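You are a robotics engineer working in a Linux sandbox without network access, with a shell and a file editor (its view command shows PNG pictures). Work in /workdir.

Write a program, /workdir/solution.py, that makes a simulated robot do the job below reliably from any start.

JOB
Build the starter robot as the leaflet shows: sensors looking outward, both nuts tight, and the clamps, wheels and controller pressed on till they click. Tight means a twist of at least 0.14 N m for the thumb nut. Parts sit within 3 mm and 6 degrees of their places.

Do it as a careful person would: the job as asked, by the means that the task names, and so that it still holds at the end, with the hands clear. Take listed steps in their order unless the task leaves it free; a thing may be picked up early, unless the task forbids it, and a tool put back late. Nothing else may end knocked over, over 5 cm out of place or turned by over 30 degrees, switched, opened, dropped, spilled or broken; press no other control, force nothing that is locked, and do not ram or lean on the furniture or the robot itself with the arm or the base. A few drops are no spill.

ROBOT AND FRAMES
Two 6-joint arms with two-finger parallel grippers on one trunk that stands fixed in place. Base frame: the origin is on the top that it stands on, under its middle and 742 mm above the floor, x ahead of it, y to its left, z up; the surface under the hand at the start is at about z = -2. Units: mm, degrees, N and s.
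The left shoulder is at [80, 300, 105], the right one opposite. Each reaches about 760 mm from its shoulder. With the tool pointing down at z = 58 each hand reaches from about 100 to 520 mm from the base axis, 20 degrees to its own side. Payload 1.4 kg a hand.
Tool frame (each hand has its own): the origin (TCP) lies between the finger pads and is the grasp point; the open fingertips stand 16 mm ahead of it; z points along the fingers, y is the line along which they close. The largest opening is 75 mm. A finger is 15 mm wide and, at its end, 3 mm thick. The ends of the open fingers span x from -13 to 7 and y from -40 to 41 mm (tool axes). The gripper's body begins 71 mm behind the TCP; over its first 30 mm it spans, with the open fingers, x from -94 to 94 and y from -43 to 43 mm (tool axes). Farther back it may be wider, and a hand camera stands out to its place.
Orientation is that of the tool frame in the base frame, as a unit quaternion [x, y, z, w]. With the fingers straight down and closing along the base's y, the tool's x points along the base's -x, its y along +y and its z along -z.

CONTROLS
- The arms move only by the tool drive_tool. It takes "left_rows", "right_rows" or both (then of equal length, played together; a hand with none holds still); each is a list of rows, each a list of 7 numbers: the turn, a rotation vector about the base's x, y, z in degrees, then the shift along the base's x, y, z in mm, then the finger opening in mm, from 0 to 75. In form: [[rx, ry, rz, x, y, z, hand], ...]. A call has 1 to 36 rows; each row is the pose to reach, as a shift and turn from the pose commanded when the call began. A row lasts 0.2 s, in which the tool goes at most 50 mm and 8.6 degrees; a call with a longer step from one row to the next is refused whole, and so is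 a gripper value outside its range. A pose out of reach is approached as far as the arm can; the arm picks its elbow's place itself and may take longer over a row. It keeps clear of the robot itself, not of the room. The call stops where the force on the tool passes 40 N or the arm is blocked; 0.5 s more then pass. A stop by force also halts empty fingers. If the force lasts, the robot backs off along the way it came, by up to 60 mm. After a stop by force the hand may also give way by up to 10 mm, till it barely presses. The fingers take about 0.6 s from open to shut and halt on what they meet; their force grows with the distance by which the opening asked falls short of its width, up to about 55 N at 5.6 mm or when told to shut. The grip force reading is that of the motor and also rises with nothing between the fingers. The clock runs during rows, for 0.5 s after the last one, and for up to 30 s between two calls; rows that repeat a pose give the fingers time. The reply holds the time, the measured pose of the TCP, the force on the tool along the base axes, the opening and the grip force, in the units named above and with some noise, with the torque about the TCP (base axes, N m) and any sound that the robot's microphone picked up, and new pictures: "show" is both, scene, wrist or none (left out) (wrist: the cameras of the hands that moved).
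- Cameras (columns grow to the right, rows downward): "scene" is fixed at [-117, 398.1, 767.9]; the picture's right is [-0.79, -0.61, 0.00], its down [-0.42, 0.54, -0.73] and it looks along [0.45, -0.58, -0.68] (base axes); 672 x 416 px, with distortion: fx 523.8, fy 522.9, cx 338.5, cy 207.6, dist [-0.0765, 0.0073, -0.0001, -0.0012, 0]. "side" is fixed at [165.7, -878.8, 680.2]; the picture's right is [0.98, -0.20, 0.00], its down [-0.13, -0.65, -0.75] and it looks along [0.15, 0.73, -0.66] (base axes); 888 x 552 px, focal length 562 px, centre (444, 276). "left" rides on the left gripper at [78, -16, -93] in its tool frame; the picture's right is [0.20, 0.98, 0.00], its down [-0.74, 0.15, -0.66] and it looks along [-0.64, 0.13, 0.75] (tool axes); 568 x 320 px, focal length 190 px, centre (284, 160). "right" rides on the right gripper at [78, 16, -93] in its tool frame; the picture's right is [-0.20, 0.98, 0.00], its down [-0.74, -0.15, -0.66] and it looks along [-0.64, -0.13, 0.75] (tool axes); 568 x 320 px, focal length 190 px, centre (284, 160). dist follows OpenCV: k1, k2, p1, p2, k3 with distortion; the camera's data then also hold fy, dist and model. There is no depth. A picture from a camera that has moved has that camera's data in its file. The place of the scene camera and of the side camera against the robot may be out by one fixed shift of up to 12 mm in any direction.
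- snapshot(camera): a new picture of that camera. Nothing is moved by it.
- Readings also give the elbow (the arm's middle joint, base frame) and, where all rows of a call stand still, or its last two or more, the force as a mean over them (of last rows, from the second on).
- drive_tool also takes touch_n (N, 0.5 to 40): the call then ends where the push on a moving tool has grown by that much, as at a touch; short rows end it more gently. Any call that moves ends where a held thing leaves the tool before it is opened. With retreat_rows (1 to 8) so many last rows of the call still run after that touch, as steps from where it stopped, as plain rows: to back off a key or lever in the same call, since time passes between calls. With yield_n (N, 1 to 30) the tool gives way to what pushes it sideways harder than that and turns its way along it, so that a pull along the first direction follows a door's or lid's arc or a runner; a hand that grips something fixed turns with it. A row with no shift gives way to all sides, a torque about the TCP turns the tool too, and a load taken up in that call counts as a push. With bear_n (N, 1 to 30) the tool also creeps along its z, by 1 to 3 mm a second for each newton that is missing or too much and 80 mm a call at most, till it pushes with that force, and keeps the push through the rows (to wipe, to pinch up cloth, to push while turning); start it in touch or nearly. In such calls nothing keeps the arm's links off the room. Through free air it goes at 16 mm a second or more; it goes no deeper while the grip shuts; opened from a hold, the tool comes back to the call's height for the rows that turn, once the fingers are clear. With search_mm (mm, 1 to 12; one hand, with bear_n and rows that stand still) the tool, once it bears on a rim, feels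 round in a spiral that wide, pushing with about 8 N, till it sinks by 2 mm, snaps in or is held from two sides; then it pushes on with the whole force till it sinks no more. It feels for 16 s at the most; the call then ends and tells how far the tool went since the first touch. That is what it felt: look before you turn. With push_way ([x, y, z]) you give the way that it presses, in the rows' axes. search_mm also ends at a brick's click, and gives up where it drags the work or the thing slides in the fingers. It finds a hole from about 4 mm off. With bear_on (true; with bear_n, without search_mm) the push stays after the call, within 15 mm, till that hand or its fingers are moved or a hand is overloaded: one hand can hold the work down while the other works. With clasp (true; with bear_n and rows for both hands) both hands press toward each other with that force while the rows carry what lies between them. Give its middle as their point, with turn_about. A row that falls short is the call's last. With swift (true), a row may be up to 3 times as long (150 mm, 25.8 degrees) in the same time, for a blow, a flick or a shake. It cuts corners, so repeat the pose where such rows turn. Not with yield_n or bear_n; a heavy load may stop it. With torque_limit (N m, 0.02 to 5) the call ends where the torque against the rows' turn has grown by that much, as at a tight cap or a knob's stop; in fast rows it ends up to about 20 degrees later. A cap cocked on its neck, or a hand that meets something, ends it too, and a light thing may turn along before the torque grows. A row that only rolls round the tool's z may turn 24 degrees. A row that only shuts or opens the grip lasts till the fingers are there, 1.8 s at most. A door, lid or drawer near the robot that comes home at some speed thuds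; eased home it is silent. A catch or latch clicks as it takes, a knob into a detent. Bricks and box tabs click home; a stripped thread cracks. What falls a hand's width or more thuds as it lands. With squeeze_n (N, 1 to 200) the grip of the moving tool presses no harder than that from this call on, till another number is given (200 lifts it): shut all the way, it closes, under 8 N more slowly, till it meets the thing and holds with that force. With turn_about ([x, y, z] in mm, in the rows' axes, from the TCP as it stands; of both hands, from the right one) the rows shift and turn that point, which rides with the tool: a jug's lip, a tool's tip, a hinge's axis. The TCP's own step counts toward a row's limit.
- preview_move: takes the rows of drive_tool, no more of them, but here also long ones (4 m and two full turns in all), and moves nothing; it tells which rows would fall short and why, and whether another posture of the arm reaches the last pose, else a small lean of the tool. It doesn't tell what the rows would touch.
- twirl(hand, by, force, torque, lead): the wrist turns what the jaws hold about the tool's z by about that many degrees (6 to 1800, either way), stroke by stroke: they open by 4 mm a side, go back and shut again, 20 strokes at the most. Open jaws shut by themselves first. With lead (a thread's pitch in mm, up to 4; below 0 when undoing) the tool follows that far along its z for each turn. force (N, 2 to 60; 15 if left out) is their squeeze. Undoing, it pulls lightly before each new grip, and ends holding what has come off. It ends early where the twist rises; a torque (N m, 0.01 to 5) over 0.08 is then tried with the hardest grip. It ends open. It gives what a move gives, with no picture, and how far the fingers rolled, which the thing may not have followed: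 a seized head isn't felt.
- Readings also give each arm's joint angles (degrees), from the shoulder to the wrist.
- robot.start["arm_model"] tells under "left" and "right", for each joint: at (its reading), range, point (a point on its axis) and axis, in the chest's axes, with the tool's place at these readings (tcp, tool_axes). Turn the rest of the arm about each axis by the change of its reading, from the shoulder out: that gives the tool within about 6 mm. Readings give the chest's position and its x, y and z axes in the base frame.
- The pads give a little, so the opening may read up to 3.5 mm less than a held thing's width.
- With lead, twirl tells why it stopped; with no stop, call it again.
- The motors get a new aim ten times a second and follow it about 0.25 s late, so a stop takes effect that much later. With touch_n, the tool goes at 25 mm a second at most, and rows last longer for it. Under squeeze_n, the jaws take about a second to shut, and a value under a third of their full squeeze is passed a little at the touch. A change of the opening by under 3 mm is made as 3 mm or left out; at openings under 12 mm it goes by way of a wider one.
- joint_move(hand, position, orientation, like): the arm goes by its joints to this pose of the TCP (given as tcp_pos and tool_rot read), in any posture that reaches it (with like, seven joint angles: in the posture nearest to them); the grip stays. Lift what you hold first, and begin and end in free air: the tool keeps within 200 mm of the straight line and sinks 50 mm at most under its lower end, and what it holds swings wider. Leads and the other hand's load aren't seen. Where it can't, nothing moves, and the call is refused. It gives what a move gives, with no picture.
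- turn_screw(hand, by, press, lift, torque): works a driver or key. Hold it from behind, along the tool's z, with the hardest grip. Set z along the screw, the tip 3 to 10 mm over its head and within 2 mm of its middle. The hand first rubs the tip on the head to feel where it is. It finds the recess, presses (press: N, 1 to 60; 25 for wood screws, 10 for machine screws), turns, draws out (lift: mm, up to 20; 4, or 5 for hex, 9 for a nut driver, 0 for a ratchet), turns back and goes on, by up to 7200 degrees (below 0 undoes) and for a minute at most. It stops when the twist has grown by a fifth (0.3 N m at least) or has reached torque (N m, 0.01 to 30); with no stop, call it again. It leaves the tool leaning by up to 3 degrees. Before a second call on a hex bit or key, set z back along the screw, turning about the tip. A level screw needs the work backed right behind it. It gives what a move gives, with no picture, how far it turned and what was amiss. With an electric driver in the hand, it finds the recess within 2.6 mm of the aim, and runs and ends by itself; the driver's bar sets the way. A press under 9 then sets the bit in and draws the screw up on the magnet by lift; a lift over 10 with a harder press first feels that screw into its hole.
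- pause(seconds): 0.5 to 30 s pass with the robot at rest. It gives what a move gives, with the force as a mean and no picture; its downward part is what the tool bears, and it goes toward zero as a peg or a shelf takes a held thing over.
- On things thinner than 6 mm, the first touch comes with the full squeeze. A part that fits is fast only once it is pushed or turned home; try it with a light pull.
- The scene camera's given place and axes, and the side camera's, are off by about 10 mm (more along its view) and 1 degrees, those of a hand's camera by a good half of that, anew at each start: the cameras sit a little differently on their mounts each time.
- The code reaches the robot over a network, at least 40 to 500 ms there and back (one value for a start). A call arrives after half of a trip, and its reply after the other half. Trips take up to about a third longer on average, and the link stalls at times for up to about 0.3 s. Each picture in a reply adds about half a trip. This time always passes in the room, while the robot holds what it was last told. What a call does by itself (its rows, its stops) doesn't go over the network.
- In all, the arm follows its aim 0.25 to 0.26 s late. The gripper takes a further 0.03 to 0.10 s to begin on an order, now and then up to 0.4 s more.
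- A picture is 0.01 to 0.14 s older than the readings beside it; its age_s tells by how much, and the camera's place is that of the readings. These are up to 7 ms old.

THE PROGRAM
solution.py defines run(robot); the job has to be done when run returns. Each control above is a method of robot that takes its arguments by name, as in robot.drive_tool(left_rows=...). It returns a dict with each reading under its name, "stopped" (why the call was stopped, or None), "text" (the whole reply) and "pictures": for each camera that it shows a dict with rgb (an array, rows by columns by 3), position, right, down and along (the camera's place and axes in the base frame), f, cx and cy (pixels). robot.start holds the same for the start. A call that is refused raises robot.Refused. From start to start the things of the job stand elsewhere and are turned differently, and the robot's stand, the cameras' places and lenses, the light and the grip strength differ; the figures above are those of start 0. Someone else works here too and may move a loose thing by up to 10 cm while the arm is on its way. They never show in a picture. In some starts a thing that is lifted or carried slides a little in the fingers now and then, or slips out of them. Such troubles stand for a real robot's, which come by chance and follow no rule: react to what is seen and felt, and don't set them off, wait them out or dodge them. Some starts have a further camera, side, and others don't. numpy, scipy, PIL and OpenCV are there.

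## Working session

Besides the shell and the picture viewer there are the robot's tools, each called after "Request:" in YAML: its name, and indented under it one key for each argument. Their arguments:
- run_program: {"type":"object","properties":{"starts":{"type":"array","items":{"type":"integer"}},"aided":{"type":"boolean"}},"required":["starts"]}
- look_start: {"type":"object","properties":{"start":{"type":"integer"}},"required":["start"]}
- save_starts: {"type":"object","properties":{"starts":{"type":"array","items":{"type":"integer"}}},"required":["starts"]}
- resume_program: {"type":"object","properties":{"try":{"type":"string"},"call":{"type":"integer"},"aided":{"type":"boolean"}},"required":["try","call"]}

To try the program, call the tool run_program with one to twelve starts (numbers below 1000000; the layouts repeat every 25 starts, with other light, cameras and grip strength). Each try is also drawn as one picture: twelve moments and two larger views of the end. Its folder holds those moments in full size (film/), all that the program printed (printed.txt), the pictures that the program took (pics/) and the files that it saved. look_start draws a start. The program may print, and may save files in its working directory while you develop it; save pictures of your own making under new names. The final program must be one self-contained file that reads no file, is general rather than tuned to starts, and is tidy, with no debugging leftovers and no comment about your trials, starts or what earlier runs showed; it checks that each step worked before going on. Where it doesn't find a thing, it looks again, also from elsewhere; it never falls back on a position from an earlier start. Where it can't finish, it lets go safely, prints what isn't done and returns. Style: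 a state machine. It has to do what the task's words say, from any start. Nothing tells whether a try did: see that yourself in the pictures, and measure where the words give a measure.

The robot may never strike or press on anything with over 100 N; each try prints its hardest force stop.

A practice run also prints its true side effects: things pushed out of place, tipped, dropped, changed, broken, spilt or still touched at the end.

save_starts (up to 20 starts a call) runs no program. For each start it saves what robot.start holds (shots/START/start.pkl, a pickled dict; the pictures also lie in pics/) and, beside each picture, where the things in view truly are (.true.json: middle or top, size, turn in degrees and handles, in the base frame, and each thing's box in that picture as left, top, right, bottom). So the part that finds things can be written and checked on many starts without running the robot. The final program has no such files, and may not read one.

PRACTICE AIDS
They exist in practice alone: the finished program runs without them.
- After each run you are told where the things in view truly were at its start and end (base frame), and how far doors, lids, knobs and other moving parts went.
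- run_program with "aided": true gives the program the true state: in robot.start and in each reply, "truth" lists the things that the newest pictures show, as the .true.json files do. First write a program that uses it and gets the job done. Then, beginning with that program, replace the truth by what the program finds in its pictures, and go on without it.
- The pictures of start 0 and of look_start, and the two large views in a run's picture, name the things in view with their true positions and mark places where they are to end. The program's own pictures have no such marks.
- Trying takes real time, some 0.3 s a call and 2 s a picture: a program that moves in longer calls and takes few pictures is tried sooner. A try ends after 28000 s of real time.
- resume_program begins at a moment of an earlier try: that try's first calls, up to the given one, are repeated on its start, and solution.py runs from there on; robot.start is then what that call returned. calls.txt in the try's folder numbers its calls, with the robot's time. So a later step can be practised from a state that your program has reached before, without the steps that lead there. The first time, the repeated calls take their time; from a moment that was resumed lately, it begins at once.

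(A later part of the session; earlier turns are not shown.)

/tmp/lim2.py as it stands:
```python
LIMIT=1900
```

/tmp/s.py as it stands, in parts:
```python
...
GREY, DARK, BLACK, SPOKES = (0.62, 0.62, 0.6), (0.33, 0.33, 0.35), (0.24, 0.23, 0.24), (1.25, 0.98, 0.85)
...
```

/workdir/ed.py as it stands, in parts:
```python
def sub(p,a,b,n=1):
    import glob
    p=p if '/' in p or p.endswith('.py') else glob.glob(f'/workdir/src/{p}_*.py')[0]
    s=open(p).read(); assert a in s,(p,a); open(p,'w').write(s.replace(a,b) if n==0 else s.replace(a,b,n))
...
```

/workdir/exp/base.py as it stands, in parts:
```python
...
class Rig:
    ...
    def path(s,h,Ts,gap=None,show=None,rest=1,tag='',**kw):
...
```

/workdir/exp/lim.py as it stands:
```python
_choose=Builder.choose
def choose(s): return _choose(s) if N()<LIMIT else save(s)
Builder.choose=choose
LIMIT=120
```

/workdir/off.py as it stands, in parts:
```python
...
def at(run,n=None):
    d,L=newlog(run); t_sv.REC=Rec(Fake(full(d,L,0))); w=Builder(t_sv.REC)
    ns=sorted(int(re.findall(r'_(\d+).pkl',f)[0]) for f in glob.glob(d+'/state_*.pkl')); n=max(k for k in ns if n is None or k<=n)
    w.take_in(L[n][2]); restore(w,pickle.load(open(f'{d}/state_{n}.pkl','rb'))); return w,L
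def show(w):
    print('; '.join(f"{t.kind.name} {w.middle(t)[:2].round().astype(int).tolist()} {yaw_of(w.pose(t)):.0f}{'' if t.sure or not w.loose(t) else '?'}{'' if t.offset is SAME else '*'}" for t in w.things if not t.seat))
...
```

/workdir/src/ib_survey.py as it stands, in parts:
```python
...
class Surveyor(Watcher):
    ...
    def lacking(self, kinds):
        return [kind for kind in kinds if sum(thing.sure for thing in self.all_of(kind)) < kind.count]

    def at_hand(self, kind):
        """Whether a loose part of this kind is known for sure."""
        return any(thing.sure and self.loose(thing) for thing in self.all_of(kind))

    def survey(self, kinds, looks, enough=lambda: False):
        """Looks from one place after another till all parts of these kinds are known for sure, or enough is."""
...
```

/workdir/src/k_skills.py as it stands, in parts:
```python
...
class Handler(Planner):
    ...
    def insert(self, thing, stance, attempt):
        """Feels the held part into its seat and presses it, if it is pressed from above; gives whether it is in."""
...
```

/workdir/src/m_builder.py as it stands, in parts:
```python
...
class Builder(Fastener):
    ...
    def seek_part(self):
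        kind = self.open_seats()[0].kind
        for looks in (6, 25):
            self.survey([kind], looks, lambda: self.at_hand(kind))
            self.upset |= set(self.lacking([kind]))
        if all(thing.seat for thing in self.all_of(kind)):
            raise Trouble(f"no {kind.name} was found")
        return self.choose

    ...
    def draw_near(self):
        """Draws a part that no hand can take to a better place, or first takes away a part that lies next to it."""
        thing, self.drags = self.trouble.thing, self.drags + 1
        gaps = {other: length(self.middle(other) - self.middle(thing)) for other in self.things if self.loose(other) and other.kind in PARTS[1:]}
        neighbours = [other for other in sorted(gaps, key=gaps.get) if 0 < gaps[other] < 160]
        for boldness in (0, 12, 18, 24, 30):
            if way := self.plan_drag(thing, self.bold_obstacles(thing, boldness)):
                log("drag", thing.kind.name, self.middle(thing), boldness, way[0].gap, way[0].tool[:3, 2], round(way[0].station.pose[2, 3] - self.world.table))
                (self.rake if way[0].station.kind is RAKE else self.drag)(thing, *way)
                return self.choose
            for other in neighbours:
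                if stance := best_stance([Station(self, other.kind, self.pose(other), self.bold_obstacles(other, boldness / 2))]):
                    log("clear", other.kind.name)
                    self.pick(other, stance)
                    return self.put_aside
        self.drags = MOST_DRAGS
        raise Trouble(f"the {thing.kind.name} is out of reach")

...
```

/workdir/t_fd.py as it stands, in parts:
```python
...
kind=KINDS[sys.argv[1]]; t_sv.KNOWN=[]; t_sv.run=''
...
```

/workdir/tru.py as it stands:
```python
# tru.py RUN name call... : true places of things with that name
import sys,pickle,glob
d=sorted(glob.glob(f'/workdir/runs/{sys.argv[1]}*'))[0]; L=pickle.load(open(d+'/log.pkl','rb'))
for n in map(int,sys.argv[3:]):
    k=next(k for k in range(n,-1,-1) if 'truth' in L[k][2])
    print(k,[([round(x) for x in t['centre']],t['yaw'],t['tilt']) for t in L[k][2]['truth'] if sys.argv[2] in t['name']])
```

```bash
cd /workdir && cat src/k_skills.py
```

```text
# ------------------------------------------------------------------ taking, setting down and fitting parts

HARDEST, GENTLE = 32.0, 4.0
HOME, BESIDE, CREEP = 1.7, 5.5, 1.0


def scatter(count):
    """The points of a spiral that fills the plane evenly, from its middle out."""
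    return np.sqrt(count) * np.cos(2.4 * count + np.array([0, np.pi / 2, 0]))


class Handler(Planner):
    aside = trim = np.zeros(3)

    def watch(self, arm, reply, thing, first=False):
        """Takes in a picture that has to show the thing, and what the arm holds."""
        supports = self.look(arm, reply, thing)
        if first and thing is not self.chassis and supports[thing]:
            if (half := self.half_turn(arm, Picture(reply["pictures"][arm.hand]), thing)) is not None:
                self.turn_about(thing, half)
                raise Trouble(f"the {thing.kind.name} faces the other way")
        for wanted in (arm.held, thing):
            if wanted and supports[wanted] * (2 if wanted is arm.held else self.lenience(wanted.kind)) < SEEN:
                raise Lost(wanted)
        return supports

    def straddle(self, thing, stance, pose):
        """Brings the open fingers round the pinch of a stance at a pose in the frame of a thing."""
        arm, pinch = stance.arm, stance.grasp.pinch

        def tool(back):
            return self.over_floor(self.pose(thing) @ pose @ stance.twin @ stance.grasp.tool, pinch) @ shift(z=-back)

        self.watch(arm, self.travel(arm, arm.posture(tool(HOVER)), stance.gap, show="wrist"), thing, first=True)
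        self.watch(arm, arm.move(tool(30), 12, show="wrist"), thing)
        arm.settle(tool(22), 2.5)
        self.watch(arm, arm.move(tool(11), 5, show="wrist"), thing)
        if not arm.settle(tool(CREEP)) < 6:
            raise Trouble(f"something keeps the fingers from the {thing.kind.name}")

    def pick(self, thing, stance):
        arm, pinch = stance.arm, stance.grasp.pinch
        self.straddle(thing, stance, SAME)
        self.look(arm, arm.grip(pinch.width + 5, show="wrist"), thing)
        arm.grip(0, squeeze_n=45 if thing.kind.solid is NUT else 30)
        if arm.gap > pinch.width + 3:
            arm.grip(stance.gap)
            arm.settle(shift(z=3.5) @ arm.tool)
            arm.grip(0)
        pads = shift(z=-PAD) @ inv(arm.tool) @ self.pose(thing) @ stance.twin @ stance.grasp.tool @ shift(z=PAD)
        if not -4 < arm.gap - pinch.width < 2:
            arm.grip(stance.gap)
            raise Lost(thing)
        self.odd *= 1 - around(self.middle(thing), 25)
        if thing.kind.name + " stand" in KINDS and thing.offset is SAME:
            self.things.append(Thing(KINDS[thing.kind.name + " stand"], thing.place, SAME))
        pads = to_pose(to_step(pads) * (0, 1, 0, 1, 0, 1))
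        arm.held, arm.grasp, thing.place = thing, stance.grasp, None
        arm.first_hold = thing.offset = shift(z=PAD) @ pads @ shift(z=-PAD) @ inv(stance.grasp.tool)
        arm.move(shift(z=12) @ arm.tool @ shift(z=-3), 5)
        self.watch(arm, arm.move(shift(z=10) @ arm.tool @ shift(z=-25), show="wrist"), thing)
        log(" picked", round(arm.gap - pinch.width, 1), to_step(thing.offset @ stance.grasp.tool))

    def release(self, arm, width):
        """Opens the fingers as far as leaves them the most room on both their sides."""
        arm.held, obstacles = None, self.obstacles(arm.held)
        gap = max(np.ceil(width + np.arange(1.2, 10)),
                  key=lambda gap: min(self.clearance(arm, arm.tool, gap, obstacles), (gap - width) / 2) - abs(gap - width - 5) / 50)
        arm.grip(gap)
        log(" release", gap - width, round(arm.gap - gap, 1))
        if arm.gap < gap - 1:
            self.work_loose(arm, width)

    def work_loose(self, arm, width):
        """Frees fingers that have opened against something: tries smaller openings till the chassis stays behind as they rise."""
        start, play = arm.tool, arm.gap - width
        for share in (0.7, 0.95, 0.4):
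            arm.grip(0)
            before = self.touch_look(arm, arm.grip(width + 0.2 + share * play, show="wrist"))[self.chassis]
            if self.touch_look(arm, arm.move(start @ shift(z=-13), 4, show="wrist"))[self.chassis] >= 0.75 * before:
                return
            arm.move(start, 4)

    def height(self, thing):
        """How far over the table a thing's lowest point is."""
        return carry(self.pose(thing), thing.kind.solid.corners)[:, 2].min() - self.world.table

    def set_down(self, thing, stance):
        """Puts the held part on the table at a station."""
        arm, station = stance.arm, stance.station

        def tool(height):
            return shift(z=height) @ station.pose @ stance.twin @ inv(thing.offset)

        self.watch(arm, self.travel(arm, arm.joints_for(tool(40)), show="wrist"), thing)
        self.watch(arm, arm.move(tool(9), 10, show="wrist"), thing)
        arm.move(tool(4), 3)
        lag = arm.lag
        arm.move(shift(z=-self.height(thing) - 4) @ arm.tool, 2.5)
        arm.ease((lag + arm.lag) / 2)
        log(" set", round(self.height(thing), 1))
        if self.height(thing) > 4 + 2 * self.setbacks:
            self.odd += (self.shown + 1) * around(self.middle(thing), 15)
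            raise Trouble(f"something lies where the {thing.kind.name} was to be put")
        lies = shift(*self.middle(thing)[:2] - carry(station.lies, thing.kind.solid.middle)[:2]) @ station.lies
        arm.grip(0, squeeze_n=GENTLE)
        thing.place, thing.offset = self.world.new_place(), station.rest
        self.world.put(thing.place, lies @ inv(station.rest), (3, 3, 4))
        self.release(arm, stance.grasp.pinch.width)
        arm.ease(lag)
        self.look_after(arm, self.withdraw(arm), thing)

    def look_after(self, arm, reply, thing):
        """Sees how a part lies that was let go on the table, if need be from other sides too."""
        self.upset.add(thing.kind)
        support = self.look(arm, reply, thing)[thing]
        if support < WELL_SEEN:
            log(" looking after", thing.kind.name)
            thing.belief, thing.lead = 0.3, 0
            self.unseen += 3 * around(self.middle(thing), 40)
            self.world.loosen(thing.place, (8, 8, 20))
            self.survey([thing.kind], 4, lambda: thing.sure)
            if support > SEEN and all(length(self.middle(other) - self.middle(thing)) > 45 for other in self.all_of(thing.kind)):
                thing.belief = 0.5
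                self.things.append(thing)

    def slide(self, handle, here, there):
        """Slides the chassis over the table by a part of it."""
        arm, start, pinch = here.arm, self.pose(self.chassis), here.grasp.pinch
        offset = inv(start) @ here.station.pose
        self.straddle(self.chassis, here, offset)
        arm.grip(0, squeeze_n=20)
        start, goal, lag = self.pose(self.chassis), there.station.pose @ inv(offset), arm.lag
        hold, count = inv(start) @ arm.tool, int(np.abs(apart(start, goal)).max() / 4) + 2
        postures = [arm.joints_for(between(start, goal, share) @ hold) for share in np.linspace(0, 1, count)]
        arm.send([joints + lag + arm.strain(joints, self.world.tool(arm.hand, joints)[:3, 3], (0, 0, -2)) for joints in postures])
        self.world.put(self.chassis.place, arm.tool @ inv(hold), (3, 3, 4))
        self.release(arm, max(arm.gap + 1, pinch.width))
        arm.ease(lag)
        self.watch(arm, self.withdraw(arm), self.chassis)

    def drag(self, thing, stance, step):
        """Draws a part over the table, pinched by the very fingertips."""
        arm = stance.arm
        self.straddle(thing, stance, inv(self.pose(thing)) @ stance.station.pose)
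        lag, start = arm.lag, arm.tool
        arm.grip(0, squeeze_n=20)
        if arm.gap > 2:
            arm.play(arm.line(shift(*step) @ arm.tool, 4))
        self.world.put(thing.place, shift(*apart(start, arm.tool)[3:5]) @ self.world.pose(thing.place), (4, 4, 12))
        log(" dragged", arm.gap, step, apart(start, arm.tool)[3:])
        arm.move(shift(z=start[2, 3] - arm.tool[2, 3] - 3) @ arm.tool, 2.5)
        arm.grip(0, squeeze_n=GENTLE)
        arm.grip(stance.gap)
        arm.ease(lag)
        self.look_after(arm, arm.move(shift(z=25) @ arm.tool @ shift(z=-20), 8, show="wrist"), thing)

    def rake(self, thing, stance, step):
        """Lowers a fingertip behind a part and pushes that over the table."""
        arm, middle = stance.arm, self.middle(thing)

        def tool(up, back=0):
            return shift(*self.middle(thing) - middle + (0, 0, up)) @ self.over_floor(stance.tool, stance.grasp.pinch) @ shift(z=-back)

        self.look(arm, self.travel(arm, arm.posture(tool(15, HOVER)), stance.gap, show="wrist"), thing)
        self.look(arm, arm.move(tool(15, 25), 8, show="wrist"), thing)
        for up in (14, 0):
            arm.settle(tool(up), 2.5)
        arm.move(shift(*3 * unit(step)) @ tool(-3), 2.5)
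        arm.play(arm.line(shift(*step) @ arm.tool, 4))
        self.world.put(thing.place, shift(*0.6 * step) @ self.world.pose(thing.place), (6, 6, 15))
        log(" raked", step)
        self.look_after(arm, arm.move(shift(z=25) @ arm.tool @ shift(z=-20), 8, show="wrist"), thing)

    def aim(self, seat, height, snuggle=-1.0):
        """The shift of a part that is so far short of its seat, and so far toward a wall that guides it in."""
        return np.dot((height, snuggle), (seat.way, seat.wall)) + np.cross(seat.way, self.aside) + self.trim

    def seat_tool(self, thing, stance, *shortfall):
        """The tool's pose with the held part short of its seat."""
        seat = stance.station.seat
        return self.pose(self.chassis) @ shift(*self.aim(seat, *shortfall)) @ seat.pose @ stance.twin @ inv(thing.offset)

    def seat_error(self, thing, stance):
        """The turn and shift of the held part from its seat, in the chassis' axes."""
        middle = shift(*thing.kind.solid.middle)
        return apart(stance.station.seat.pose @ stance.twin @ middle, inv(self.pose(self.chassis)) @ self.pose(thing) @ middle)

    def seat_height(self, thing, stance):
        return self.seat_error(thing, stance)[3:] @ stance.station.seat.way

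    def feel_table(self, thing, stance):
        """Stands a held wheel on the table before its shaft, where it is at the shaft's height."""
        arm, seat = stance.arm, stance.station.seat
        for height in (12, 3):
            self.watch(arm, arm.move(shift(z=height) @ self.seat_tool(thing, stance, seat.entry + 7), 6, show="wrist"), self.chassis)
        lag = arm.lag
        arm.move(shift(z=-self.seat_error(thing, stance)[5] - 5) @ arm.tool, 2.5)
        self.watch(arm, arm.ease(lag, show="wrist"), self.chassis)
        self.trim = np.array([0, 0, self.seat_error(thing, stance)[5] + 0.5])
        log(" table", self.trim, arm.force, truth(self, thing, stance))

    def line_up(self, thing, stance):
        """Brings the held part to just short of where it meets its seat."""
        arm, seat = stance.arm, stance.station.seat
        if seat.hold == "shaft":
            self.feel_table(thing, stance)
        for height in (9, 4.5, 1.8, 4, 1.8, 4, 1.8)[bool(self.aside.any() or self.trim.any()):]:
            self.watch(arm, arm.move(self.seat_tool(thing, stance, seat.entry + height), 6, show="wrist"), self.chassis)
            miss = self.seat_error(thing, stance)[3:] - self.aim(seat, seat.entry)
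            if height < 2 and length(np.cross(miss, seat.way)) < 0.8:
                break
        if length(miss) > 7:
            raise Awkward(f"something is in the way of the {thing.kind.name}")
        log(" above", self.seat_error(thing, stance), truth(self, thing, stance))

    def touch_look(self, arm, reply, *fitted):
        """Takes in a picture after a touch that may have shifted the chassis."""
        self.world.loosen(self.chassis.place, 1.5)
        return self.look(arm, reply, self.chassis, *fitted, slips=SLIPS[:2])

    def sink(self, thing, stance, lag):
        """Lets the held part into its seat as far as it goes under a light push; gives how far it has yet to go."""
        arm, seat, before = stance.arm, stance.station.seat, np.inf
        while seat.snug - 1 < (height := self.seat_height(thing, stance)) < before - 1:
            snuggle = -1 if height > seat.entry - 1.3 else 2.5 * (height > seat.snug + 0.5)
            before, postures = height, arm.line(self.seat_tool(thing, stance, min(height, seat.entry + 1) - 5, snuggle), 2)
            self.touch_look(arm, arm.send(np.add(postures + postures[-1:], lag), show="wrist"))
            log("  in", self.seat_error(thing, stance), arm.force, truth(self, thing, stance))
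        return height

    def felt_miss(self, thing, stance):
        """The shift from its seat of a held part that rests on a rim, whose height tells how far it is from the camera."""
        arm, seat, axes = stance.arm, stance.station.seat, self.pose(self.chassis)[:3, :3]
        ray = unit(self.middle(thing) - arm.camera[:3, 3]) @ axes
        ray *= ray @ seat.way / ((ray @ seat.way) ** 2 + 0.1)
        rise = np.clip(min(np.subtract((*seat.rims, seat.snug), self.seat_height(thing, stance)), key=abs), -4, 4)
        slight = np.clip(rise, -1.3, 1.3)
        if abs(rise) < 4 and seat.way[2]:
            step = shift(*(rise - slight) * axes @ ray @ arm.tool[:3, :3])
            arm.first_hold, thing.offset = step @ arm.first_hold, step @ thing.offset
        return self.seat_error(thing, stance)[3:] - self.trim + slight * ray * (abs(rise) < 4) * seat.way[2]

    def sweep(self, thing, stance, count):
        """Slides the held part, which rests on a rim, across the middle of its seat, each time a little differently."""
        arm, seat, start, axes = stance.arm, stance.station.seat, stance.arm.tool, self.pose(self.chassis)[:3, :3]
        miss, borne = self.felt_miss(thing, stance) + 0.3 * scatter(count + 0.1), arm.force[2]
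        across = axes @ (np.cross(seat.way, np.cross(seat.way, miss)) + np.sign(seat.entry - 1.3 - miss @ seat.way) * np.multiply(seat.wall, 1.5))
        for _ in range(9):
            arm.play(arm.line(shift(*unit(across) * 2.2) @ arm.tool, 1.2))
            if apart(start, arm.tool)[3:] @ unit(across) > length(across) + 0.9 or arm.force[2] > borne + 4:
                break
        log("  wiggled", self.seat_error(thing, stance), arm.force, truth(self, thing, stance))

    def press(self, arm, seat, lag, force):
        """Presses down with about this force and lets off again; gives the force to try next."""
        foot, before = carry(self.pose(self.chassis), seat.foot), arm.tool
        arm.ease(lag + arm.strain(arm.joints, foot, self.pose(self.chassis)[:3, :3] @ seat.push * force))
        felt = length(arm.force)
        reply = arm.ease(lag, show="wrist")
        dragged = (carry(arm.tool @ inv(before), foot) - foot)[:2]
        if length(dragged) > 3:
            self.world.put(self.chassis.place, shift(*dragged) @ self.pose(self.chassis), 2)
        self.touch_look(arm, reply)
        return min(force * min(1.35, HARDEST / (felt + 1)), 1.15 * HARDEST)

    def insert(self, thing, stance, attempt):
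        """Feels the held part into its seat and presses it, if it is pressed from above; gives whether it is in."""
        arm, seat = stance.arm, stance.station.seat
        lag, force, presses = arm.lag, 15 if seat.snug else 6, 0
        for count in range(7):
            height = self.sink(thing, stance, lag)
            astray = count == 0 and self.seat_error(thing, stance)[3:] @ seat.wall < -1
            if not seat.short and height < seat.snug + 2.5 and not astray:
                harder = self.press(arm, seat, lag, force)
                log("  pushed", self.seat_error(thing, stance), round(force), truth(self, thing, stance))
                height = self.seat_height(thing, stance)
                if height < seat.snug + 1.2:
                    force, presses = harder, presses + 1
                thing.home = self.clicked if seat.hold else height < HOME and presses >= seat.presses[0]
            if length(np.cross(self.seat_error(thing, stance)[3:], seat.way)) > BESIDE and not self.clicked:
                return self.back_out(thing, stance, lag)
            guided = (seat.short or height > seat.snug + 2.5) and self.guided(thing, stance, count)
            if (thing.home or guided or presses == seat.presses[1] or count > 1 + presses or
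                    (seat.short and height < self.deepest(thing, stance) + 1.2)):
                break
            if height > HOME:
                self.sweep(thing, stance, count + 2 * attempt)
        arm.ease(lag)
        return thing.home or guided or height < self.deepest(thing, stance) + 1.5 + attempt * (not seat.snug)

    def back_out(self, thing, stance, lag):
        """Draws a held part that has gone down beside its seat straight out again."""
        arm, seat, thing.home = stance.arm, stance.station.seat, False
        way = self.pose(self.chassis)[:3, :3] @ seat.way * (seat.entry + 6 - self.seat_height(thing, stance))
        log("  beside")
        arm.ease(lag)
        arm.move(shift(*way) @ arm.tool, 4)
        return False

    def guided(self, thing, stance, sweeps):
        """Whether the held part is so far in, or so well lined up, that it slides on by itself once it is let go."""
        seat, miss = stance.station.seat, self.seat_error(thing, stance)[3:]
        return miss @ seat.way < seat.rims[-1] - 6.5 or (seat.hold == "hooks" and sweeps > 0 and miss[2] < 9.5 and abs(miss[0]) < 0.8)

    def deepest(self, thing, stance):
        """How far short of its seat the held part is when it binds, or when the fingers meet what is built."""
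        arm, seat, built = stance.arm, stance.station.seat, [(part.kind, self.pose(part)) for part in self.fitted]
        return next((height for height in np.arange(seat.snug, seat.snug + 4, 0.5)
                     if self.clearance(arm, self.seat_tool(thing, stance, height), arm.gap, built) > -0.5), seat.snug)

    def withdraw(self, arm):
        """Draws the opened fingers out of the work."""
        goal = arm.tool @ shift(z=-45)
        reply = arm.move(goal, 8, show="wrist")
        return arm.move(goal, 8, show="wrist") if reply["stopped"] else reply

    def fit(self, thing, stance):
        """Puts the held part into its seat and lets go."""
        arm, seat = stance.arm, stance.station.seat
        self.clicked, self.aside, self.trim = False, np.zeros(3), np.zeros(3)
        hover = shift(z=25) @ self.seat_tool(thing, stance, seat.entry + 3)
        self.watch(arm, self.travel(arm, arm.joints_for(hover), show="wrist"), self.chassis)
        for attempt in range(6):
            self.aside = 0.6 * scatter(attempt) * (-1) ** self.setbacks
            self.line_up(thing, stance)
            if attempt == 5:
                raise Trouble(f"the {thing.kind.name} does not go in")
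            if self.insert(thing, stance, attempt):
                break
        height = 0 if thing.home else min(self.seat_height(thing, stance), seat.snug + 3)
        thing.place, thing.offset, thing.seat = self.chassis.place, shift(*np.multiply(seat.way, height)) @ seat.pose, seat
        thing.tries = 0
        self.fitted.append(thing)
        self.release(arm, stance.grasp.pinch.width)
        self.inspect(arm, thing)

    def inspect(self, arm, thing):
        """Draws the hand off a fitted part and sees whether that is in its seat, and how deep."""
        support, thing.tries = self.touch_look(arm, self.withdraw(arm), thing)[thing], thing.tries + 1
        if thing.kind is KINDS["motor"]:
            thing.home = support > 0.4 and -2 < thing.proud < 1.1 + 0.3 * thing.tries
        elif not thing.seat.hold:
            thing.home = (support > 0.36 or thing.tries > 1) and abs(thing.proud) < HOME + 0.2 + 0.3 * (thing.tries + thing.home)
        elif thing.seat.hold in ("hooks", "shaft", "click"):
            thing.home = self.clicked or (thing.tries > 3 and support > SEEN and abs(thing.proud) < 1)
        log(" fitted", thing.kind.name, thing.home, round(thing.proud, 1), round(support, 2), truth(self, thing))
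        if thing.home:
            thing.offset = thing.seat.pose
        elif support < SEEN / 2 and thing.tries > 2:
            raise Lost(thing)
```

```bash
cd /workdir && cat > t_63.py <<'E'
from off import *
for r,ns in (('052_start65',(417,442,491)),('052_start67',(30,434,460,512)),('052_start99',(30,384,479))):
  for n in ns:
    try: w,L=at(r,n)
    except ValueError: w,L=at(r,n+30)
    print(r,n,end=' '); w.things=[t for t in w.things if t.kind.name in ('leaflet','sensor','wheel','strip','wheel stand')]; show(w)
E
python3 t_63.py; python3 tru.py 052_start67 sensor 30 300 434 460 500;  python3 tru.py 052_start99 wheel 30 300 384 445
```

```text
052_start65 417 leaflet [546, 85] -37; strip [587, -259] 139; sensor [643, -205] 26; wheel stand [179, -90] 146; wheel stand [461, -329] -24
052_start65 442 leaflet [546, 85] -37; strip [587, -260] 139; wheel stand [179, -90] 146; wheel stand [460, -329] -24; sensor [248, 129] 144?*
052_start65 491 leaflet [546, 85] -37; strip [586, -260] 139; wheel stand [179, -90] 146; wheel stand [460, -329] -24
052_start67 30 leaflet [494, -104] -139; wheel [122, 56] -162; strip [103, -100] 41; wheel [502, 238] 63; sensor [101, -32] 93; sensor [-5, -178] -122
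052_start67 434 leaflet [494, -104] -139; strip [105, -100] 41; sensor [186, 0] 89; wheel stand [502, 237] 63; wheel stand [123, 56] -148
052_start67 460 leaflet [494, -104] -139; strip [104, -100] 41; wheel stand [502, 237] 63; wheel stand [122, 56] -148
052_start67 512 leaflet [494, -104] -139; strip [105, -100] 41; wheel stand [502, 237] 63; wheel stand [122, 56] -148; sensor [371, 171] -98
052_start99 30 leaflet [467, -373] 175; sensor [318, -128] -150; sensor [432, -53] 130; wheel [249, -16] 179; strip [181, -79] -6; wheel [639, 13] -2; sensor [132, -14] -81
052_start99 384 leaflet [467, -373] 175; sensor [318, -129] -149; sensor [433, -54] 132; strip [181, -79] -7; sensor [133, -13] -85; wheel stand [250, -17] 178
052_start99 479 leaflet [467, -373] 175; sensor [318, -129] -149; sensor [433, -54] 132; strip [181, -79] -7; sensor [133, -13] -85; wheel stand [250, -17] 178; wheel [647, 11] 7
30 [([379, 170, 13], -97.0, 0), ([5, -182, 13], -123.0, 0), ([110, -35, 13], 97.0, 0)]
300 [([379, 170, 13], -97.0, 0), ([5, -182, 13], -123.0, 0), ([110, -35, 13], 97.0, 0)]
434 [([379, 170, 13], -97.0, 0), ([194, -2, 13], 89.0, 0), ([301, 144, 25], 128.0, 0)]
460 [([379, 170, 13], -97.0, 0), ([312, 111, 25], 82.0, 0), ([300, 144, 25], 128.0, 0)]
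500 [([379, 170, 13], -97.0, 0), ([312, 111, 25], 82.0, 0), ([300, 144, 25], 128.0, 0)]
30 [([648, 9, 15], 163.0, 90)]
300 [([648, 9, 15], 163.0, 90)]
384 [([648, 9, 15], 163.0, 90)]
445 [([648, 9, 15], 163.0, 90)]
```

```bash
cd /workdir && cat t_fd.py; cat src/ia_spotting.py; grep -n "TROUBLE\|looking" runs/052_start99/dbg.txt | head -8 | cut -c1-150
```

```text
# t_fd.py kind RUN:x,y:a-b ... : what the detector finds of a kind near a point in the nearest pictures
from off import *
kind=KINDS[sys.argv[1]]; t_sv.KNOWN=[]; t_sv.run=''
for a in sys.argv[2:]:
    run,xy,rng=a.split(':'); lo,hi=map(int,rng.split('-')); w,L=at(run,hi); d,_=newlog(run); P=np.r_[eval(xy),w.world.table+8]; c=[]; w.upset.add(kind); res=[]
    for n in range(lo,min(hi,len(L)-1)+1):
        for h in L[n][2].get('pictures',{}):
            if h in HANDS:
                w.take_in(L[n][2]); arm=w.arms[HANDS.index(h)]; q=carry(inv(arm.camera),P); px=q[:2]/q[2]*190+(284,160)
                if q[2]>20 and 30<px[0]<538 and 30<px[1]<290 and length(q)<300: c.append((length(q),n,h))
    for dist,n,h in sorted(c)[:7]:
        w.take_in(L[n][2]); arm=w.arms[HANDS.index(h)]; pic=Picture(getpic(d,L,n,h))
        built=[t for t in w.things if t.seat or t is w.leaflet or t is w.chassis]
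        view=Overhead(pic,arm.camera,w.world.table,w.scene(arm,built),w.kit_area)
        f=[f for f in view.finds(kind,w.likely_rests(kind)) if length((carry(arm.camera,f.middle)-P)[:2])<25]
        sd=min([length((view.points[tuple(s)]-P)[:2]) for s in view.seeds(kind,True)],default=999)
        res.append(f"{n} d{dist:.0f} seed{sd:.0f} "+' '.join(f"r{[r is x.rest for r in kind.rests].index(True)} y{yaw_of(arm.camera@x.pose@inv(x.rest)):.0f} s{x.support:.2f} h{x.hue:.2f} v{x.shown:.1f}" for x in f))
    print(run,' | '.join(res))
# ------------------------------------------------------------------ spotting parts in a picture

GRID, FARTHEST = 1.5, 340.0


@dataclass(eq=False)
class Find:
    """A part that a picture seems to show: how it rests, its pose in the camera, and how well it fits."""
    kind: Kind
    rest: np.ndarray
    pose: np.ndarray
    fit: float
    support: float = 0.0
    hue: float = 0.0
    shown: float = 0.0
    lead: float = 0.0

    @property
    def score(self):
        return self.support + 0.5 * self.hue + 0.3 * self.fit - 0.08 * (self.rest is not SAME)

    @property
    def middle(self):
        return carry(self.pose, self.kind.solid.middle)


class Overhead:
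    """A picture redrawn on a level grid just over the table, in tones against the bare table around."""

    def __init__(self, picture, camera, table, scene, area):
        self.picture, self.camera, self.table, self.scene = picture, camera, table, scene
        steps = np.arange(-FARTHEST - 60, FARTHEST + 60, GRID)
        self.points = np.dstack(np.meshgrid(steps + camera[0, 3], steps + camera[1, 3], table + 10, indexing="ij"))
        seen = carry(inv(camera), self.points)
        pixels = picture.project(seen)
        self.rays = seen / np.maximum(seen[..., 2:], 1)
        self.area = area(self.points)
        free = picture.holds(pixels) & (length(seen) < FARTHEST + 60) & (self.area > 0.1)
        free[free] = render(scene, self.rays[free], camera[2, :3])[0] < 0
        self.free = ndimage.binary_erosion(free, iterations=2)
        tone = tones(np.maximum(picture.sample(pixels), 0))
        bare = (self.free & (length(tone[..., 1:] - 0.04) < 0.16) & (tone[..., 0] > -1.2)).astype(np.float32)[..., None]
        around = cv2.blur(tone * bare, (71, 71)) / (cv2.blur(bare, (71, 71))[..., None] + 1e-4)
        filled = np.clip(np.where(bare, tone, around) * 100 + 160, 0, 255).astype(np.uint8)
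        self.tone = tone - (cv2.medianBlur(filled, 31).astype(np.float32) - 159.5) / 100
        light = self.tone[..., 0]
        detail = cv2.GaussianBlur((light - cv2.GaussianBlur(light, None, 2)) ** 2, None, 1.5)
        hue = length(self.tone[..., 1:])
        self.oddness = (light / np.where(light > 0, 0.12, 0.3)) ** 2 + (hue / 0.09) ** 2 + np.minimum(detail / 0.035 ** 2, 4)
        self.layers = np.dstack([self.tone, np.minimum(self.oddness, 8), self.free]).reshape(-1, 5).T.astype(np.float32, order="C")

    def gain(self, cells, expected):
        """Up to 1, how much better than the bare table an expected tone explains these cells; light and gloss may alter it."""
        light, red, yellow, oddness, free = self.layers.take(cells[0] * len(self.free) + cells[1], axis=1, mode="clip")
        misfit = (((light - expected[..., 0]) / 0.42) ** 2 +
                  ((red - expected[..., 1]) ** 2 + (yellow - expected[..., 2]) ** 2) / (0.09 + 0.3 * length(expected[..., 1:])) ** 2)
        return np.clip((oddness - 2 - misfit) / 4, -0.5, 1) * free

    def shows(self, point):
        """From 0 to 1, how plainly a part at this point of the camera's frame would be seen."""
        eye, way = self.camera[:3, 3], self.camera[:3, :3] @ point
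        x, y = ((eye + way * (self.points[0, 0, 2] - eye[2]) / way[2] - self.points[0, 0])[:2] / GRID).astype(int).clip(8, len(self.free) - 8)
        return self.free[x - 8:x + 8, y - 8:y + 8].all() * np.clip((FARTHEST - length(point)) / 120, 0, 1)

    def clutter(self, points):
        """For each point, the shares of the table round it that don't look bare, and that are shown at all."""
        near = self.free & (length(self.points - self.camera[:3, 3]) < FARTHEST)
        shares = cv2.blur(np.dstack([near & (self.oddness > 4), near]).astype(np.float32), (17, 17))
        return shares[tuple(((points - self.points[0, 0])[:, :2] / GRID).astype(int).clip(0, len(near) - 1).T)].T

    def seeds(self, kind, upset):
        """The cells round which most has the colours that this kind shows from above, or any of its colours if it is upset."""
        colours = {colour for _, colour in kind.solid.pieces} if upset else kind.colours
        odd, likeness = np.nonzero(self.free & (self.oddness > 2)), np.zeros(self.free.shape, np.float32)
        likeness[odd] = np.max([self.gain(odd, tones(np.array(colour))) for colour in colours], 0).clip(0)
        size = kind.solid.radius / GRID
        likeness = cv2.GaussianBlur(likeness, None, size / 3.5)
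        peaks = np.argwhere((likeness == cv2.dilate(likeness, np.ones((int(size) + 4,) * 2))) & (likeness > 0.14))
        return sorted(peaks, key=lambda cell: -likeness[tuple(cell)] * self.area[tuple(cell)] ** 2)[:kind.count + 4 + 3 * upset]

    def template(self, kind, pose, seed, stride, reach):
        """The cells near a seed that a part at this pose in the camera covers, and its tones there."""
        patch = np.clip(seed[:, None] + stride * np.mgrid[-reach:reach + 1, -reach:reach + 1].reshape(2, -1), 0, len(self.free) - 1)
        owner, _, colour = render([(kind.solid, pose)], self.rays[tuple(patch)], self.camera[2, :3])
        return patch[:, owner == 0], tones(colour[owner == 0]).astype(np.float32)

    def on_table(self, kind, rest, yaw, ray):
        """The pose in the camera of a part that rests on the table with its middle on this ray."""
        level, eye, way = turn(z=yaw) @ rest, self.camera[:3, 3], self.camera[:3, :3] @ ray
        middle = carry(level, kind.solid.middle)
        return inv(self.camera) @ shift(*(eye + way * (self.table + middle[2] - eye[2]) / way[2] - middle)) @ level

    def match(self, kind, rest, yaw, seed):
        """The best place near a seed for a part that rests and is turned like this."""
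        stride = max(round(kind.solid.radius / 16), 1)
        cells, expected = self.template(kind, self.on_table(kind, rest, yaw, self.rays[tuple(seed)]), seed, stride, 18)
        moves = np.clip(seed[:, None] + stride * np.mgrid[-5:6, -5:6].reshape(2, -1), 0, len(self.free) - 1) - seed[:, None]
        gains = self.gain(cells[:, None] + moves[..., None], expected).sum(1)
        ray = self.rays[tuple(seed + moves[:, gains.argmax()])]
        return Find(kind, rest, self.on_table(kind, rest, yaw, ray), gains.max() / (len(expected) + 10))

    def refine(self, find, seed):
        """Fits the edges of a find, and measures how far its hues agree and how much of it is shown."""
        solid = find.kind.solid
        about = restep(shift(*-carry(self.camera, find.middle)) @ self.camera @ find.pose)
        spread = np.array([1.5, 1.5, 7, solid.radius / 9, solid.radius / 9, 3])
        seen = sight(self.picture, [(solid, find.pose), *self.scene], 0, self.camera[2, :3], about * spread ** 2 @ about.T)
        find.pose, find.support = seen.pose, min(seen.support, 1.35 * seen.weakest) * seen.count / (seen.count + 4)
        cells, expected = self.template(find.kind, find.pose, seed, 1, int(1.5 * solid.radius))
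        free = self.free[tuple(cells)]
        one, other = (tone[free, 1:] * np.minimum(1.5 * np.exp(tone[free, :1]), 1) for tone in (expected, self.tone[tuple(cells)]))
        find.hue = 1 - 2 * ((one - other) ** 2).sum() / ((one ** 2).sum() + (other ** 2).sum() + 0.02 * len(one) + 1e-6)
        find.shown = free.sum() / (len(free) + 1)
        return find

    def finds(self, kind, rests):
        """The best find at each seed, with its lead over other ways in which the part might lie there."""
        for seed in self.seeds(kind, len(rests) > 1):
            peaks = []
            for rest in rests:
                ring = [self.match(kind, rest, yaw, seed) for yaw in np.arange(0, kind.period(rest), 15)]
                top = np.argmax([find.fit for find in ring])
                tops = [find for index, find in enumerate(ring) if find.fit >= max(ring[index - 1].fit, ring[index + 1 - len(ring)].fit)]
                if ring[top].fit > 0.12:
                    peaks += {*sorted(tops, key=lambda find: -find.fit)[:3], ring[top - len(ring) // 2]}
            peaks.sort(key=lambda find: -find.fit)
            if max((self.refine(find, seed).support for find in peaks[:2 * len(rests)]), default=0) > 0.15:
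                peaks = peaks[:2 * len(rests)] + [self.refine(find, seed) for find in peaks[2 * len(rests):]]
                best, *others = sorted(peaks, key=lambda find: -find.score)
                rivals = [find.score for find in others if kind.turned(inv(best.pose) @ find.pose) > 25]
                best.lead = min(best.score - max(rivals, default=0), 0.3)
                yield best


7:46 TROUBLE Lost('the motor is not where it was') [('take', 2608), ('pick', 2101), ('move', 929), ('send', 895)]
47:172 TROUBLE Unhandy('no hand can take the clamp') [('choose', 2841), ('choose', 2586), ('plan', 2036)]
52:193  looking after deck
53:195 TROUBLE Unhandy('no hand can take the clamp') [('choose', 2841), ('choose', 2586), ('plan', 2036)]
56:206  looking after clamp
57:247 TROUBLE Unhandy('no hand can take the clamp') [('choose', 2841), ('choose', 2586), ('plan', 2036)]
60:254 TROUBLE Unhandy('no hand can take the clamp') [('choose', 2841), ('choose', 2586), ('plan', 2036)]
63:261 TROUBLE Unhandy('no hand can take the clamp') [('choose', 2841), ('choose', 2586), ('plan', 2036)]
```

```bash
cd /workdir && python3 t_fd.py sensor 052_start67:371,171:0-60 052_start67:371,171:461-512 052_start65:443,-154:435-532; python3 t_fd.py wheel 052_start99:645,11:193-270 052_start99:645,11:385-479; cat vp.py | head -5
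```

```text
052_start67 57 d192 seed243  | 55 d198 seed15 r0 y142 s0.13 h-0.59 v1.0 | 53 d211 seed19  | 17 d223 seed60  | 52 d223 seed21 r0 y177 s0.15 h-0.47 v1.0 | 60 d224 seed21 r0 y175 s0.14 h-0.48 v1.0 | 10 d229 seed25 
052_start67 512 d229 seed9 r0 y-99 s0.57 h0.65 v1.0
052_start65 436 d186 seed9  | 506 d205 seed5 r1 y61 s0.22 h-0.61 v1.0 | 439 d205 seed6 r1 y63 s0.19 h-0.64 v1.0 | 460 d207 seed4 r1 y-127 s0.25 h-0.69 v1.0 | 438 d225 seed16 r2 y46 s0.43 h0.58 v1.0 | 441 d226 seed15 r2 y-137 s0.18 h0.39 v1.0 | 508 d226 seed15 
052_start99 243 d227 seed23 r0 y54 s0.22 h0.84 v1.0 | 235 d234 seed28 r2 y-1 s0.20 h0.71 v1.0 | 246 d247 seed26  | 233 d249 seed23  | 216 d269 seed26 r0 y-14 s0.36 h0.91 v1.0 | 210 d270 seed25 r0 y-14 s0.35 h0.91 v1.0 | 207 d271 seed27 r0 y-15 s0.34 h0.90 v1.0
052_start99 409 d219 seed20  | 463 d222 seed17 r0 y49 s0.20 h0.77 v1.0 | 426 d223 seed20  | 477 d224 seed22  | 410 d229 seed20 r0 y55 s0.22 h0.83 v1.0 | 479 d236 seed16 r0 y-2 s0.67 h0.87 v1.0 r0 y47 s0.19 h0.79 v1.0 | 399 d262 seed18 r0 y-10 s0.40 h0.91 v1.0
# vp.py scale radius RUN:x,y:a-b ... : the nearest pictures of a table point between calls a..b (2 each)
from off import *
s,r=float(sys.argv[1]),int(sys.argv[2]); ims=[]
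for a in sys.argv[3:]:
    run,xy,rng,*k=a.split(':'); lo,hi=map(int,rng.split('-')); w,L=at(run,hi); d,_=newlog(run); P=np.r_[eval(xy),w.world.table+8]; c=[]
```

```bash
cd /workdir && sed -n 1,50p src/ib_survey.py; python3 vp.py 3 45 052_start99:645,11:385-479:4 052_start67:371,171:50-60:2 && echo ok
```

```text
# ------------------------------------------------------------------ looking over the table

CELLS = np.mgrid[-90:900:25, -750:751:25, 10:11].reshape(3, -1).T.astype(float)
NARROW = 14.0
CLEAR_FIND, LEAFLET_FOUND = 0.38, 150


def stated_camera(data):
    pose = shift(*data["position"])
    pose[:3, :3] = Rotation.from_matrix(np.c_[data["right"], data["down"], data["along"]]).as_matrix()
    return pose


def around(point, width):
    """A bell of height 1 over the cells of the table."""
    return np.exp(-0.5 * (length(CELLS[:, :2] - point[:2]) / width) ** 2)


class Surveyor(Watcher):
    def __init__(self, robot):
        super().__init__(robot)
        self.leaflet, self.unseen, self.fitted = None, np.ones(len(CELLS)), []
        self.odd, self.shown = np.zeros((2, len(CELLS)))
        self.views = [(arm, arm.joints, self.picture(arm, robot.start)) for arm in self.arms]

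    def middle(self, thing):
        return carry(self.pose(thing), thing.kind.solid.middle)

    def all_of(self, kind):
        return [thing for thing in self.things if thing.kind is kind]

    def loose(self, thing):
        return bool(thing.kind.colours) and not thing.seat and not self.holder(thing)

    def forget(self, thing):
        """Drops what is known of a thing and of what is fitted on it, and draws the next looks to where it was."""
        self.unseen += 3 * around(self.middle(thing), 70)
        gone = [thing] + self.fitted * (thing.kind is KINDS["chassis"])
        self.things = [other for other in self.things if other not in gone]

    def unexplained(self):
        """For each cell of the table, how much of it doesn't look bare though no known thing is near."""
        outlines = np.vstack([carry(self.pose(thing), thing.kind.skeleton) for thing in self.things if not self.holder(thing)])
        return self.odd / (self.shown + 0.3) * (KDTree(outlines[:, :2]).query(CELLS[:, :2])[0] > 25)

    def hand_views(self):
        return [(picture, self.world.tool(arm.hand, joints) @ arm.mount) for arm, joints, picture in self.views]

    def locate_leaflet(self):
        """Finds the leaflet in the first pictures, or else with the arms tucked in and turned to and fro."""
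ok
```

View /tmp/m.png

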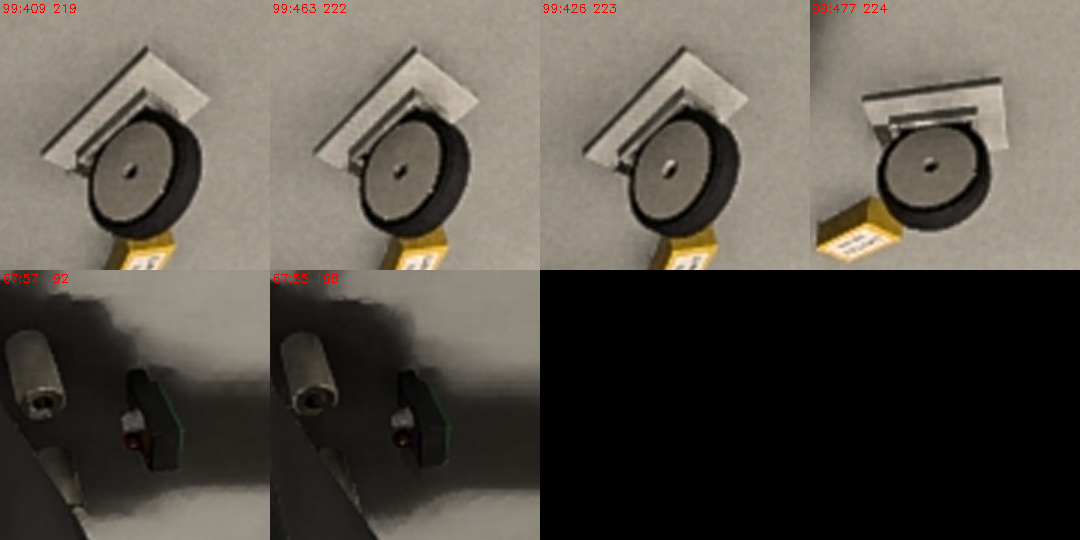

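```bash
cd /workdir && python3 - <<'E'
import sys; sys.path.insert(0,'/workdir')
from ed import *
sub('src/ia_spotting.py',"        moves = np.clip(seed[:, None] + stride * np.mgrid[-5:6, -5:6].reshape(2, -1), 0, len(self.free) - 1) - seed[:, None]",
"""        span = 8 if BLACK in kind.colours else 5
        moves = np.clip(seed[:, None] + stride * square(span), 0, len(self.free) - 1) - seed[:, None]""")
sub('src/ia_spotting.py',"stride * np.mgrid[-reach:reach + 1, -reach:reach + 1].reshape(2, -1)","stride * square(reach)")
sub('src/ia_spotting.py','''@dataclass(eq=False)
class Find''','''def square(reach):
    """The steps to all cells of a grid that are at most so many rows and columns away."""
    return np.mgrid[-reach:reach + 1, -reach:reach + 1].reshape(2, -1)


@dataclass(eq=False)
class Find''')
sub('m',"""            self.upset |= set(self.lacking([kind]))
""","""            if not self.at_hand(kind):
                self.unseen = np.maximum(self.unseen, 0.15)
            self.upset |= set(self.lacking([kind]))
""")
sub('m',"""self.drags + 1
        gaps""","""self.drags + 1
        self.survey([thing.kind], 4, lambda: thing.sure or thing not in self.things)
        if thing not in self.things:
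            return self.choose
        gaps""")
E
./mk.sh exp/b2.py exp/lim.py /tmp/lim2.py; python3 t_fd.py sensor 052_start65:443,-154:435-532; python3 t_fd.py wheel 052_start99:645,11:193-270 052_start99:645,11:385-479; ls t_*.py | tr '\n' ' '; sed -n 12,60p t_sv.py
```

```text
052_start65 436 d186 seed9  | 506 d205 seed5 r1 y72 s0.23 h-0.50 v1.0 | 439 d205 seed6 r1 y107 s0.20 h-0.62 v1.0 | 460 d207 seed4 r1 y-127 s0.26 h-0.71 v1.0 | 438 d225 seed16 r2 y46 s0.43 h0.58 v1.0 | 441 d226 seed15 r2 y-137 s0.18 h0.39 v1.0 | 508 d226 seed15 
052_start99 243 d227 seed23 r0 y54 s0.22 h0.85 v1.0 r0 y-13 s0.15 h0.75 v1.0 | 235 d234 seed28  | 246 d247 seed26 r0 y-25 s0.37 h0.88 v1.0 | 233 d249 seed23  | 216 d269 seed26 r0 y1 s0.70 h0.90 v1.0 | 210 d270 seed25 r0 y0 s0.70 h0.91 v1.0 | 207 d271 seed27 r1 y3 s0.61 h0.91 v1.0
052_start99 409 d219 seed20 r0 y53 s0.20 h0.87 v1.0 r0 y-23 s0.19 h0.77 v1.0 | 463 d222 seed17 r0 y-56 s0.28 h0.82 v1.0 r0 y-22 s0.21 h0.78 v1.0 | 426 d223 seed20 r0 y55 s0.18 h0.87 v1.0 r0 y-21 s0.19 h0.76 v1.0 | 477 d224 seed22 r0 y-14 s0.14 h0.75 v1.0 r0 y1 s0.15 h0.75 v1.0 | 410 d229 seed20 r1 y-41 s0.24 h0.82 v1.0 r0 y-29 s0.18 h0.77 v1.0 | 479 d236 seed16 r0 y-2 s0.67 h0.87 v1.0 r0 y-32 s0.22 h0.83 v1.0 r0 y47 s0.15 h0.80 v1.0 | 399 d262 seed18 r0 y1 s0.73 h0.92 v1.0
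t_63.py t_a.py t_arm.py t_asm.py t_ba.py t_ba2.py t_br.py t_br2.py t_br3.py t_c1.py t_cf.py t_chas.py t_cl.py t_cm.py t_ctl.py t_dbg.py t_det.py t_det2.py t_det3.py t_dr.py t_dr2.py t_dr3.py t_dr4.py t_ekf.py t_ekf2.py t_ekf3.py t_end.py t_far.py t_far2.py t_fd.py t_fing.py t_flip.py t_geo.py t_k.py t_l2.py t_l3.py t_leaf.py t_ll.py t_map.py t_meet.py t_mount.py t_nut.py t_p.py t_plan.py t_q.py t_rel.py t_rest.py t_rv.py t_slide.py t_sv.py t_sv2.py t_tk.py t_tmp.py t_tmp2.py t_tmp3.py t_v.py t_v2.py t_wall.py def finds(s,kind,rests):
    for f in _f(s,kind,rests):
        m=carry(s.camera,f.middle); e=min([length(m[:2]-p[:2]) for k,p in KNOWN if k==kind.name],default=999)
        OUT.append(dict(run=run,n=N()-1,k=kind.name,m=m,sup=f.support,hue=f.hue,shown=f.shown,e=e,dist=length(f.middle),lead=f.lead)); yield f
Overhead.finds=finds
if __name__=='__main__':
  for run in sys.argv[1:]:
    d,L=newlog(run); REC=Rec(Fake(full(d,L,0))); w=Surveyor(REC); OUT.clear()
    last=min(int(re.findall(r'_(\d+).pkl',f)[0]) for f in glob.glob(d+'/state_*.pkl')); s=pickle.load(open(f'{d}/state_{last}.pkl','rb'))
    x,y,a=[s['state'][t[1]] for t in s['things'] if t[0]=='leaflet'][0]
    KNOWN=[(t[0],s['state'][t[1]]) for t in s['things'] if t[5]>1.4]+[(NAMES[t['name']],np.array(t['centre'])) for e in L[:last] for t in e[2].get('truth',[]) if t['name'] in NAMES]
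    w.leaflet=w.add(KINDS['leaflet'],SAME,shift(x,y)@turn(z=a),0)
    for n,(nm,a,r) in enumerate(L[:last+1]):
        if 'refused' in r: continue
        w.take_in(r); REC.log.append(L[n])
        for arm in w.arms:
            if a.get('show')=='wrist' and arm.hand in r['pictures']: w.scan(arm,full(d,L,n))
    report(w); pickle.dump((OUT,getattr(w,'odd',None),getattr(w,'shown',None),[(t.kind.name,w.pose(t)) for t in w.things]),open(f'/tmp/sv{os.environ.get("TAG","")}_{run}.pkl','wb'))
```

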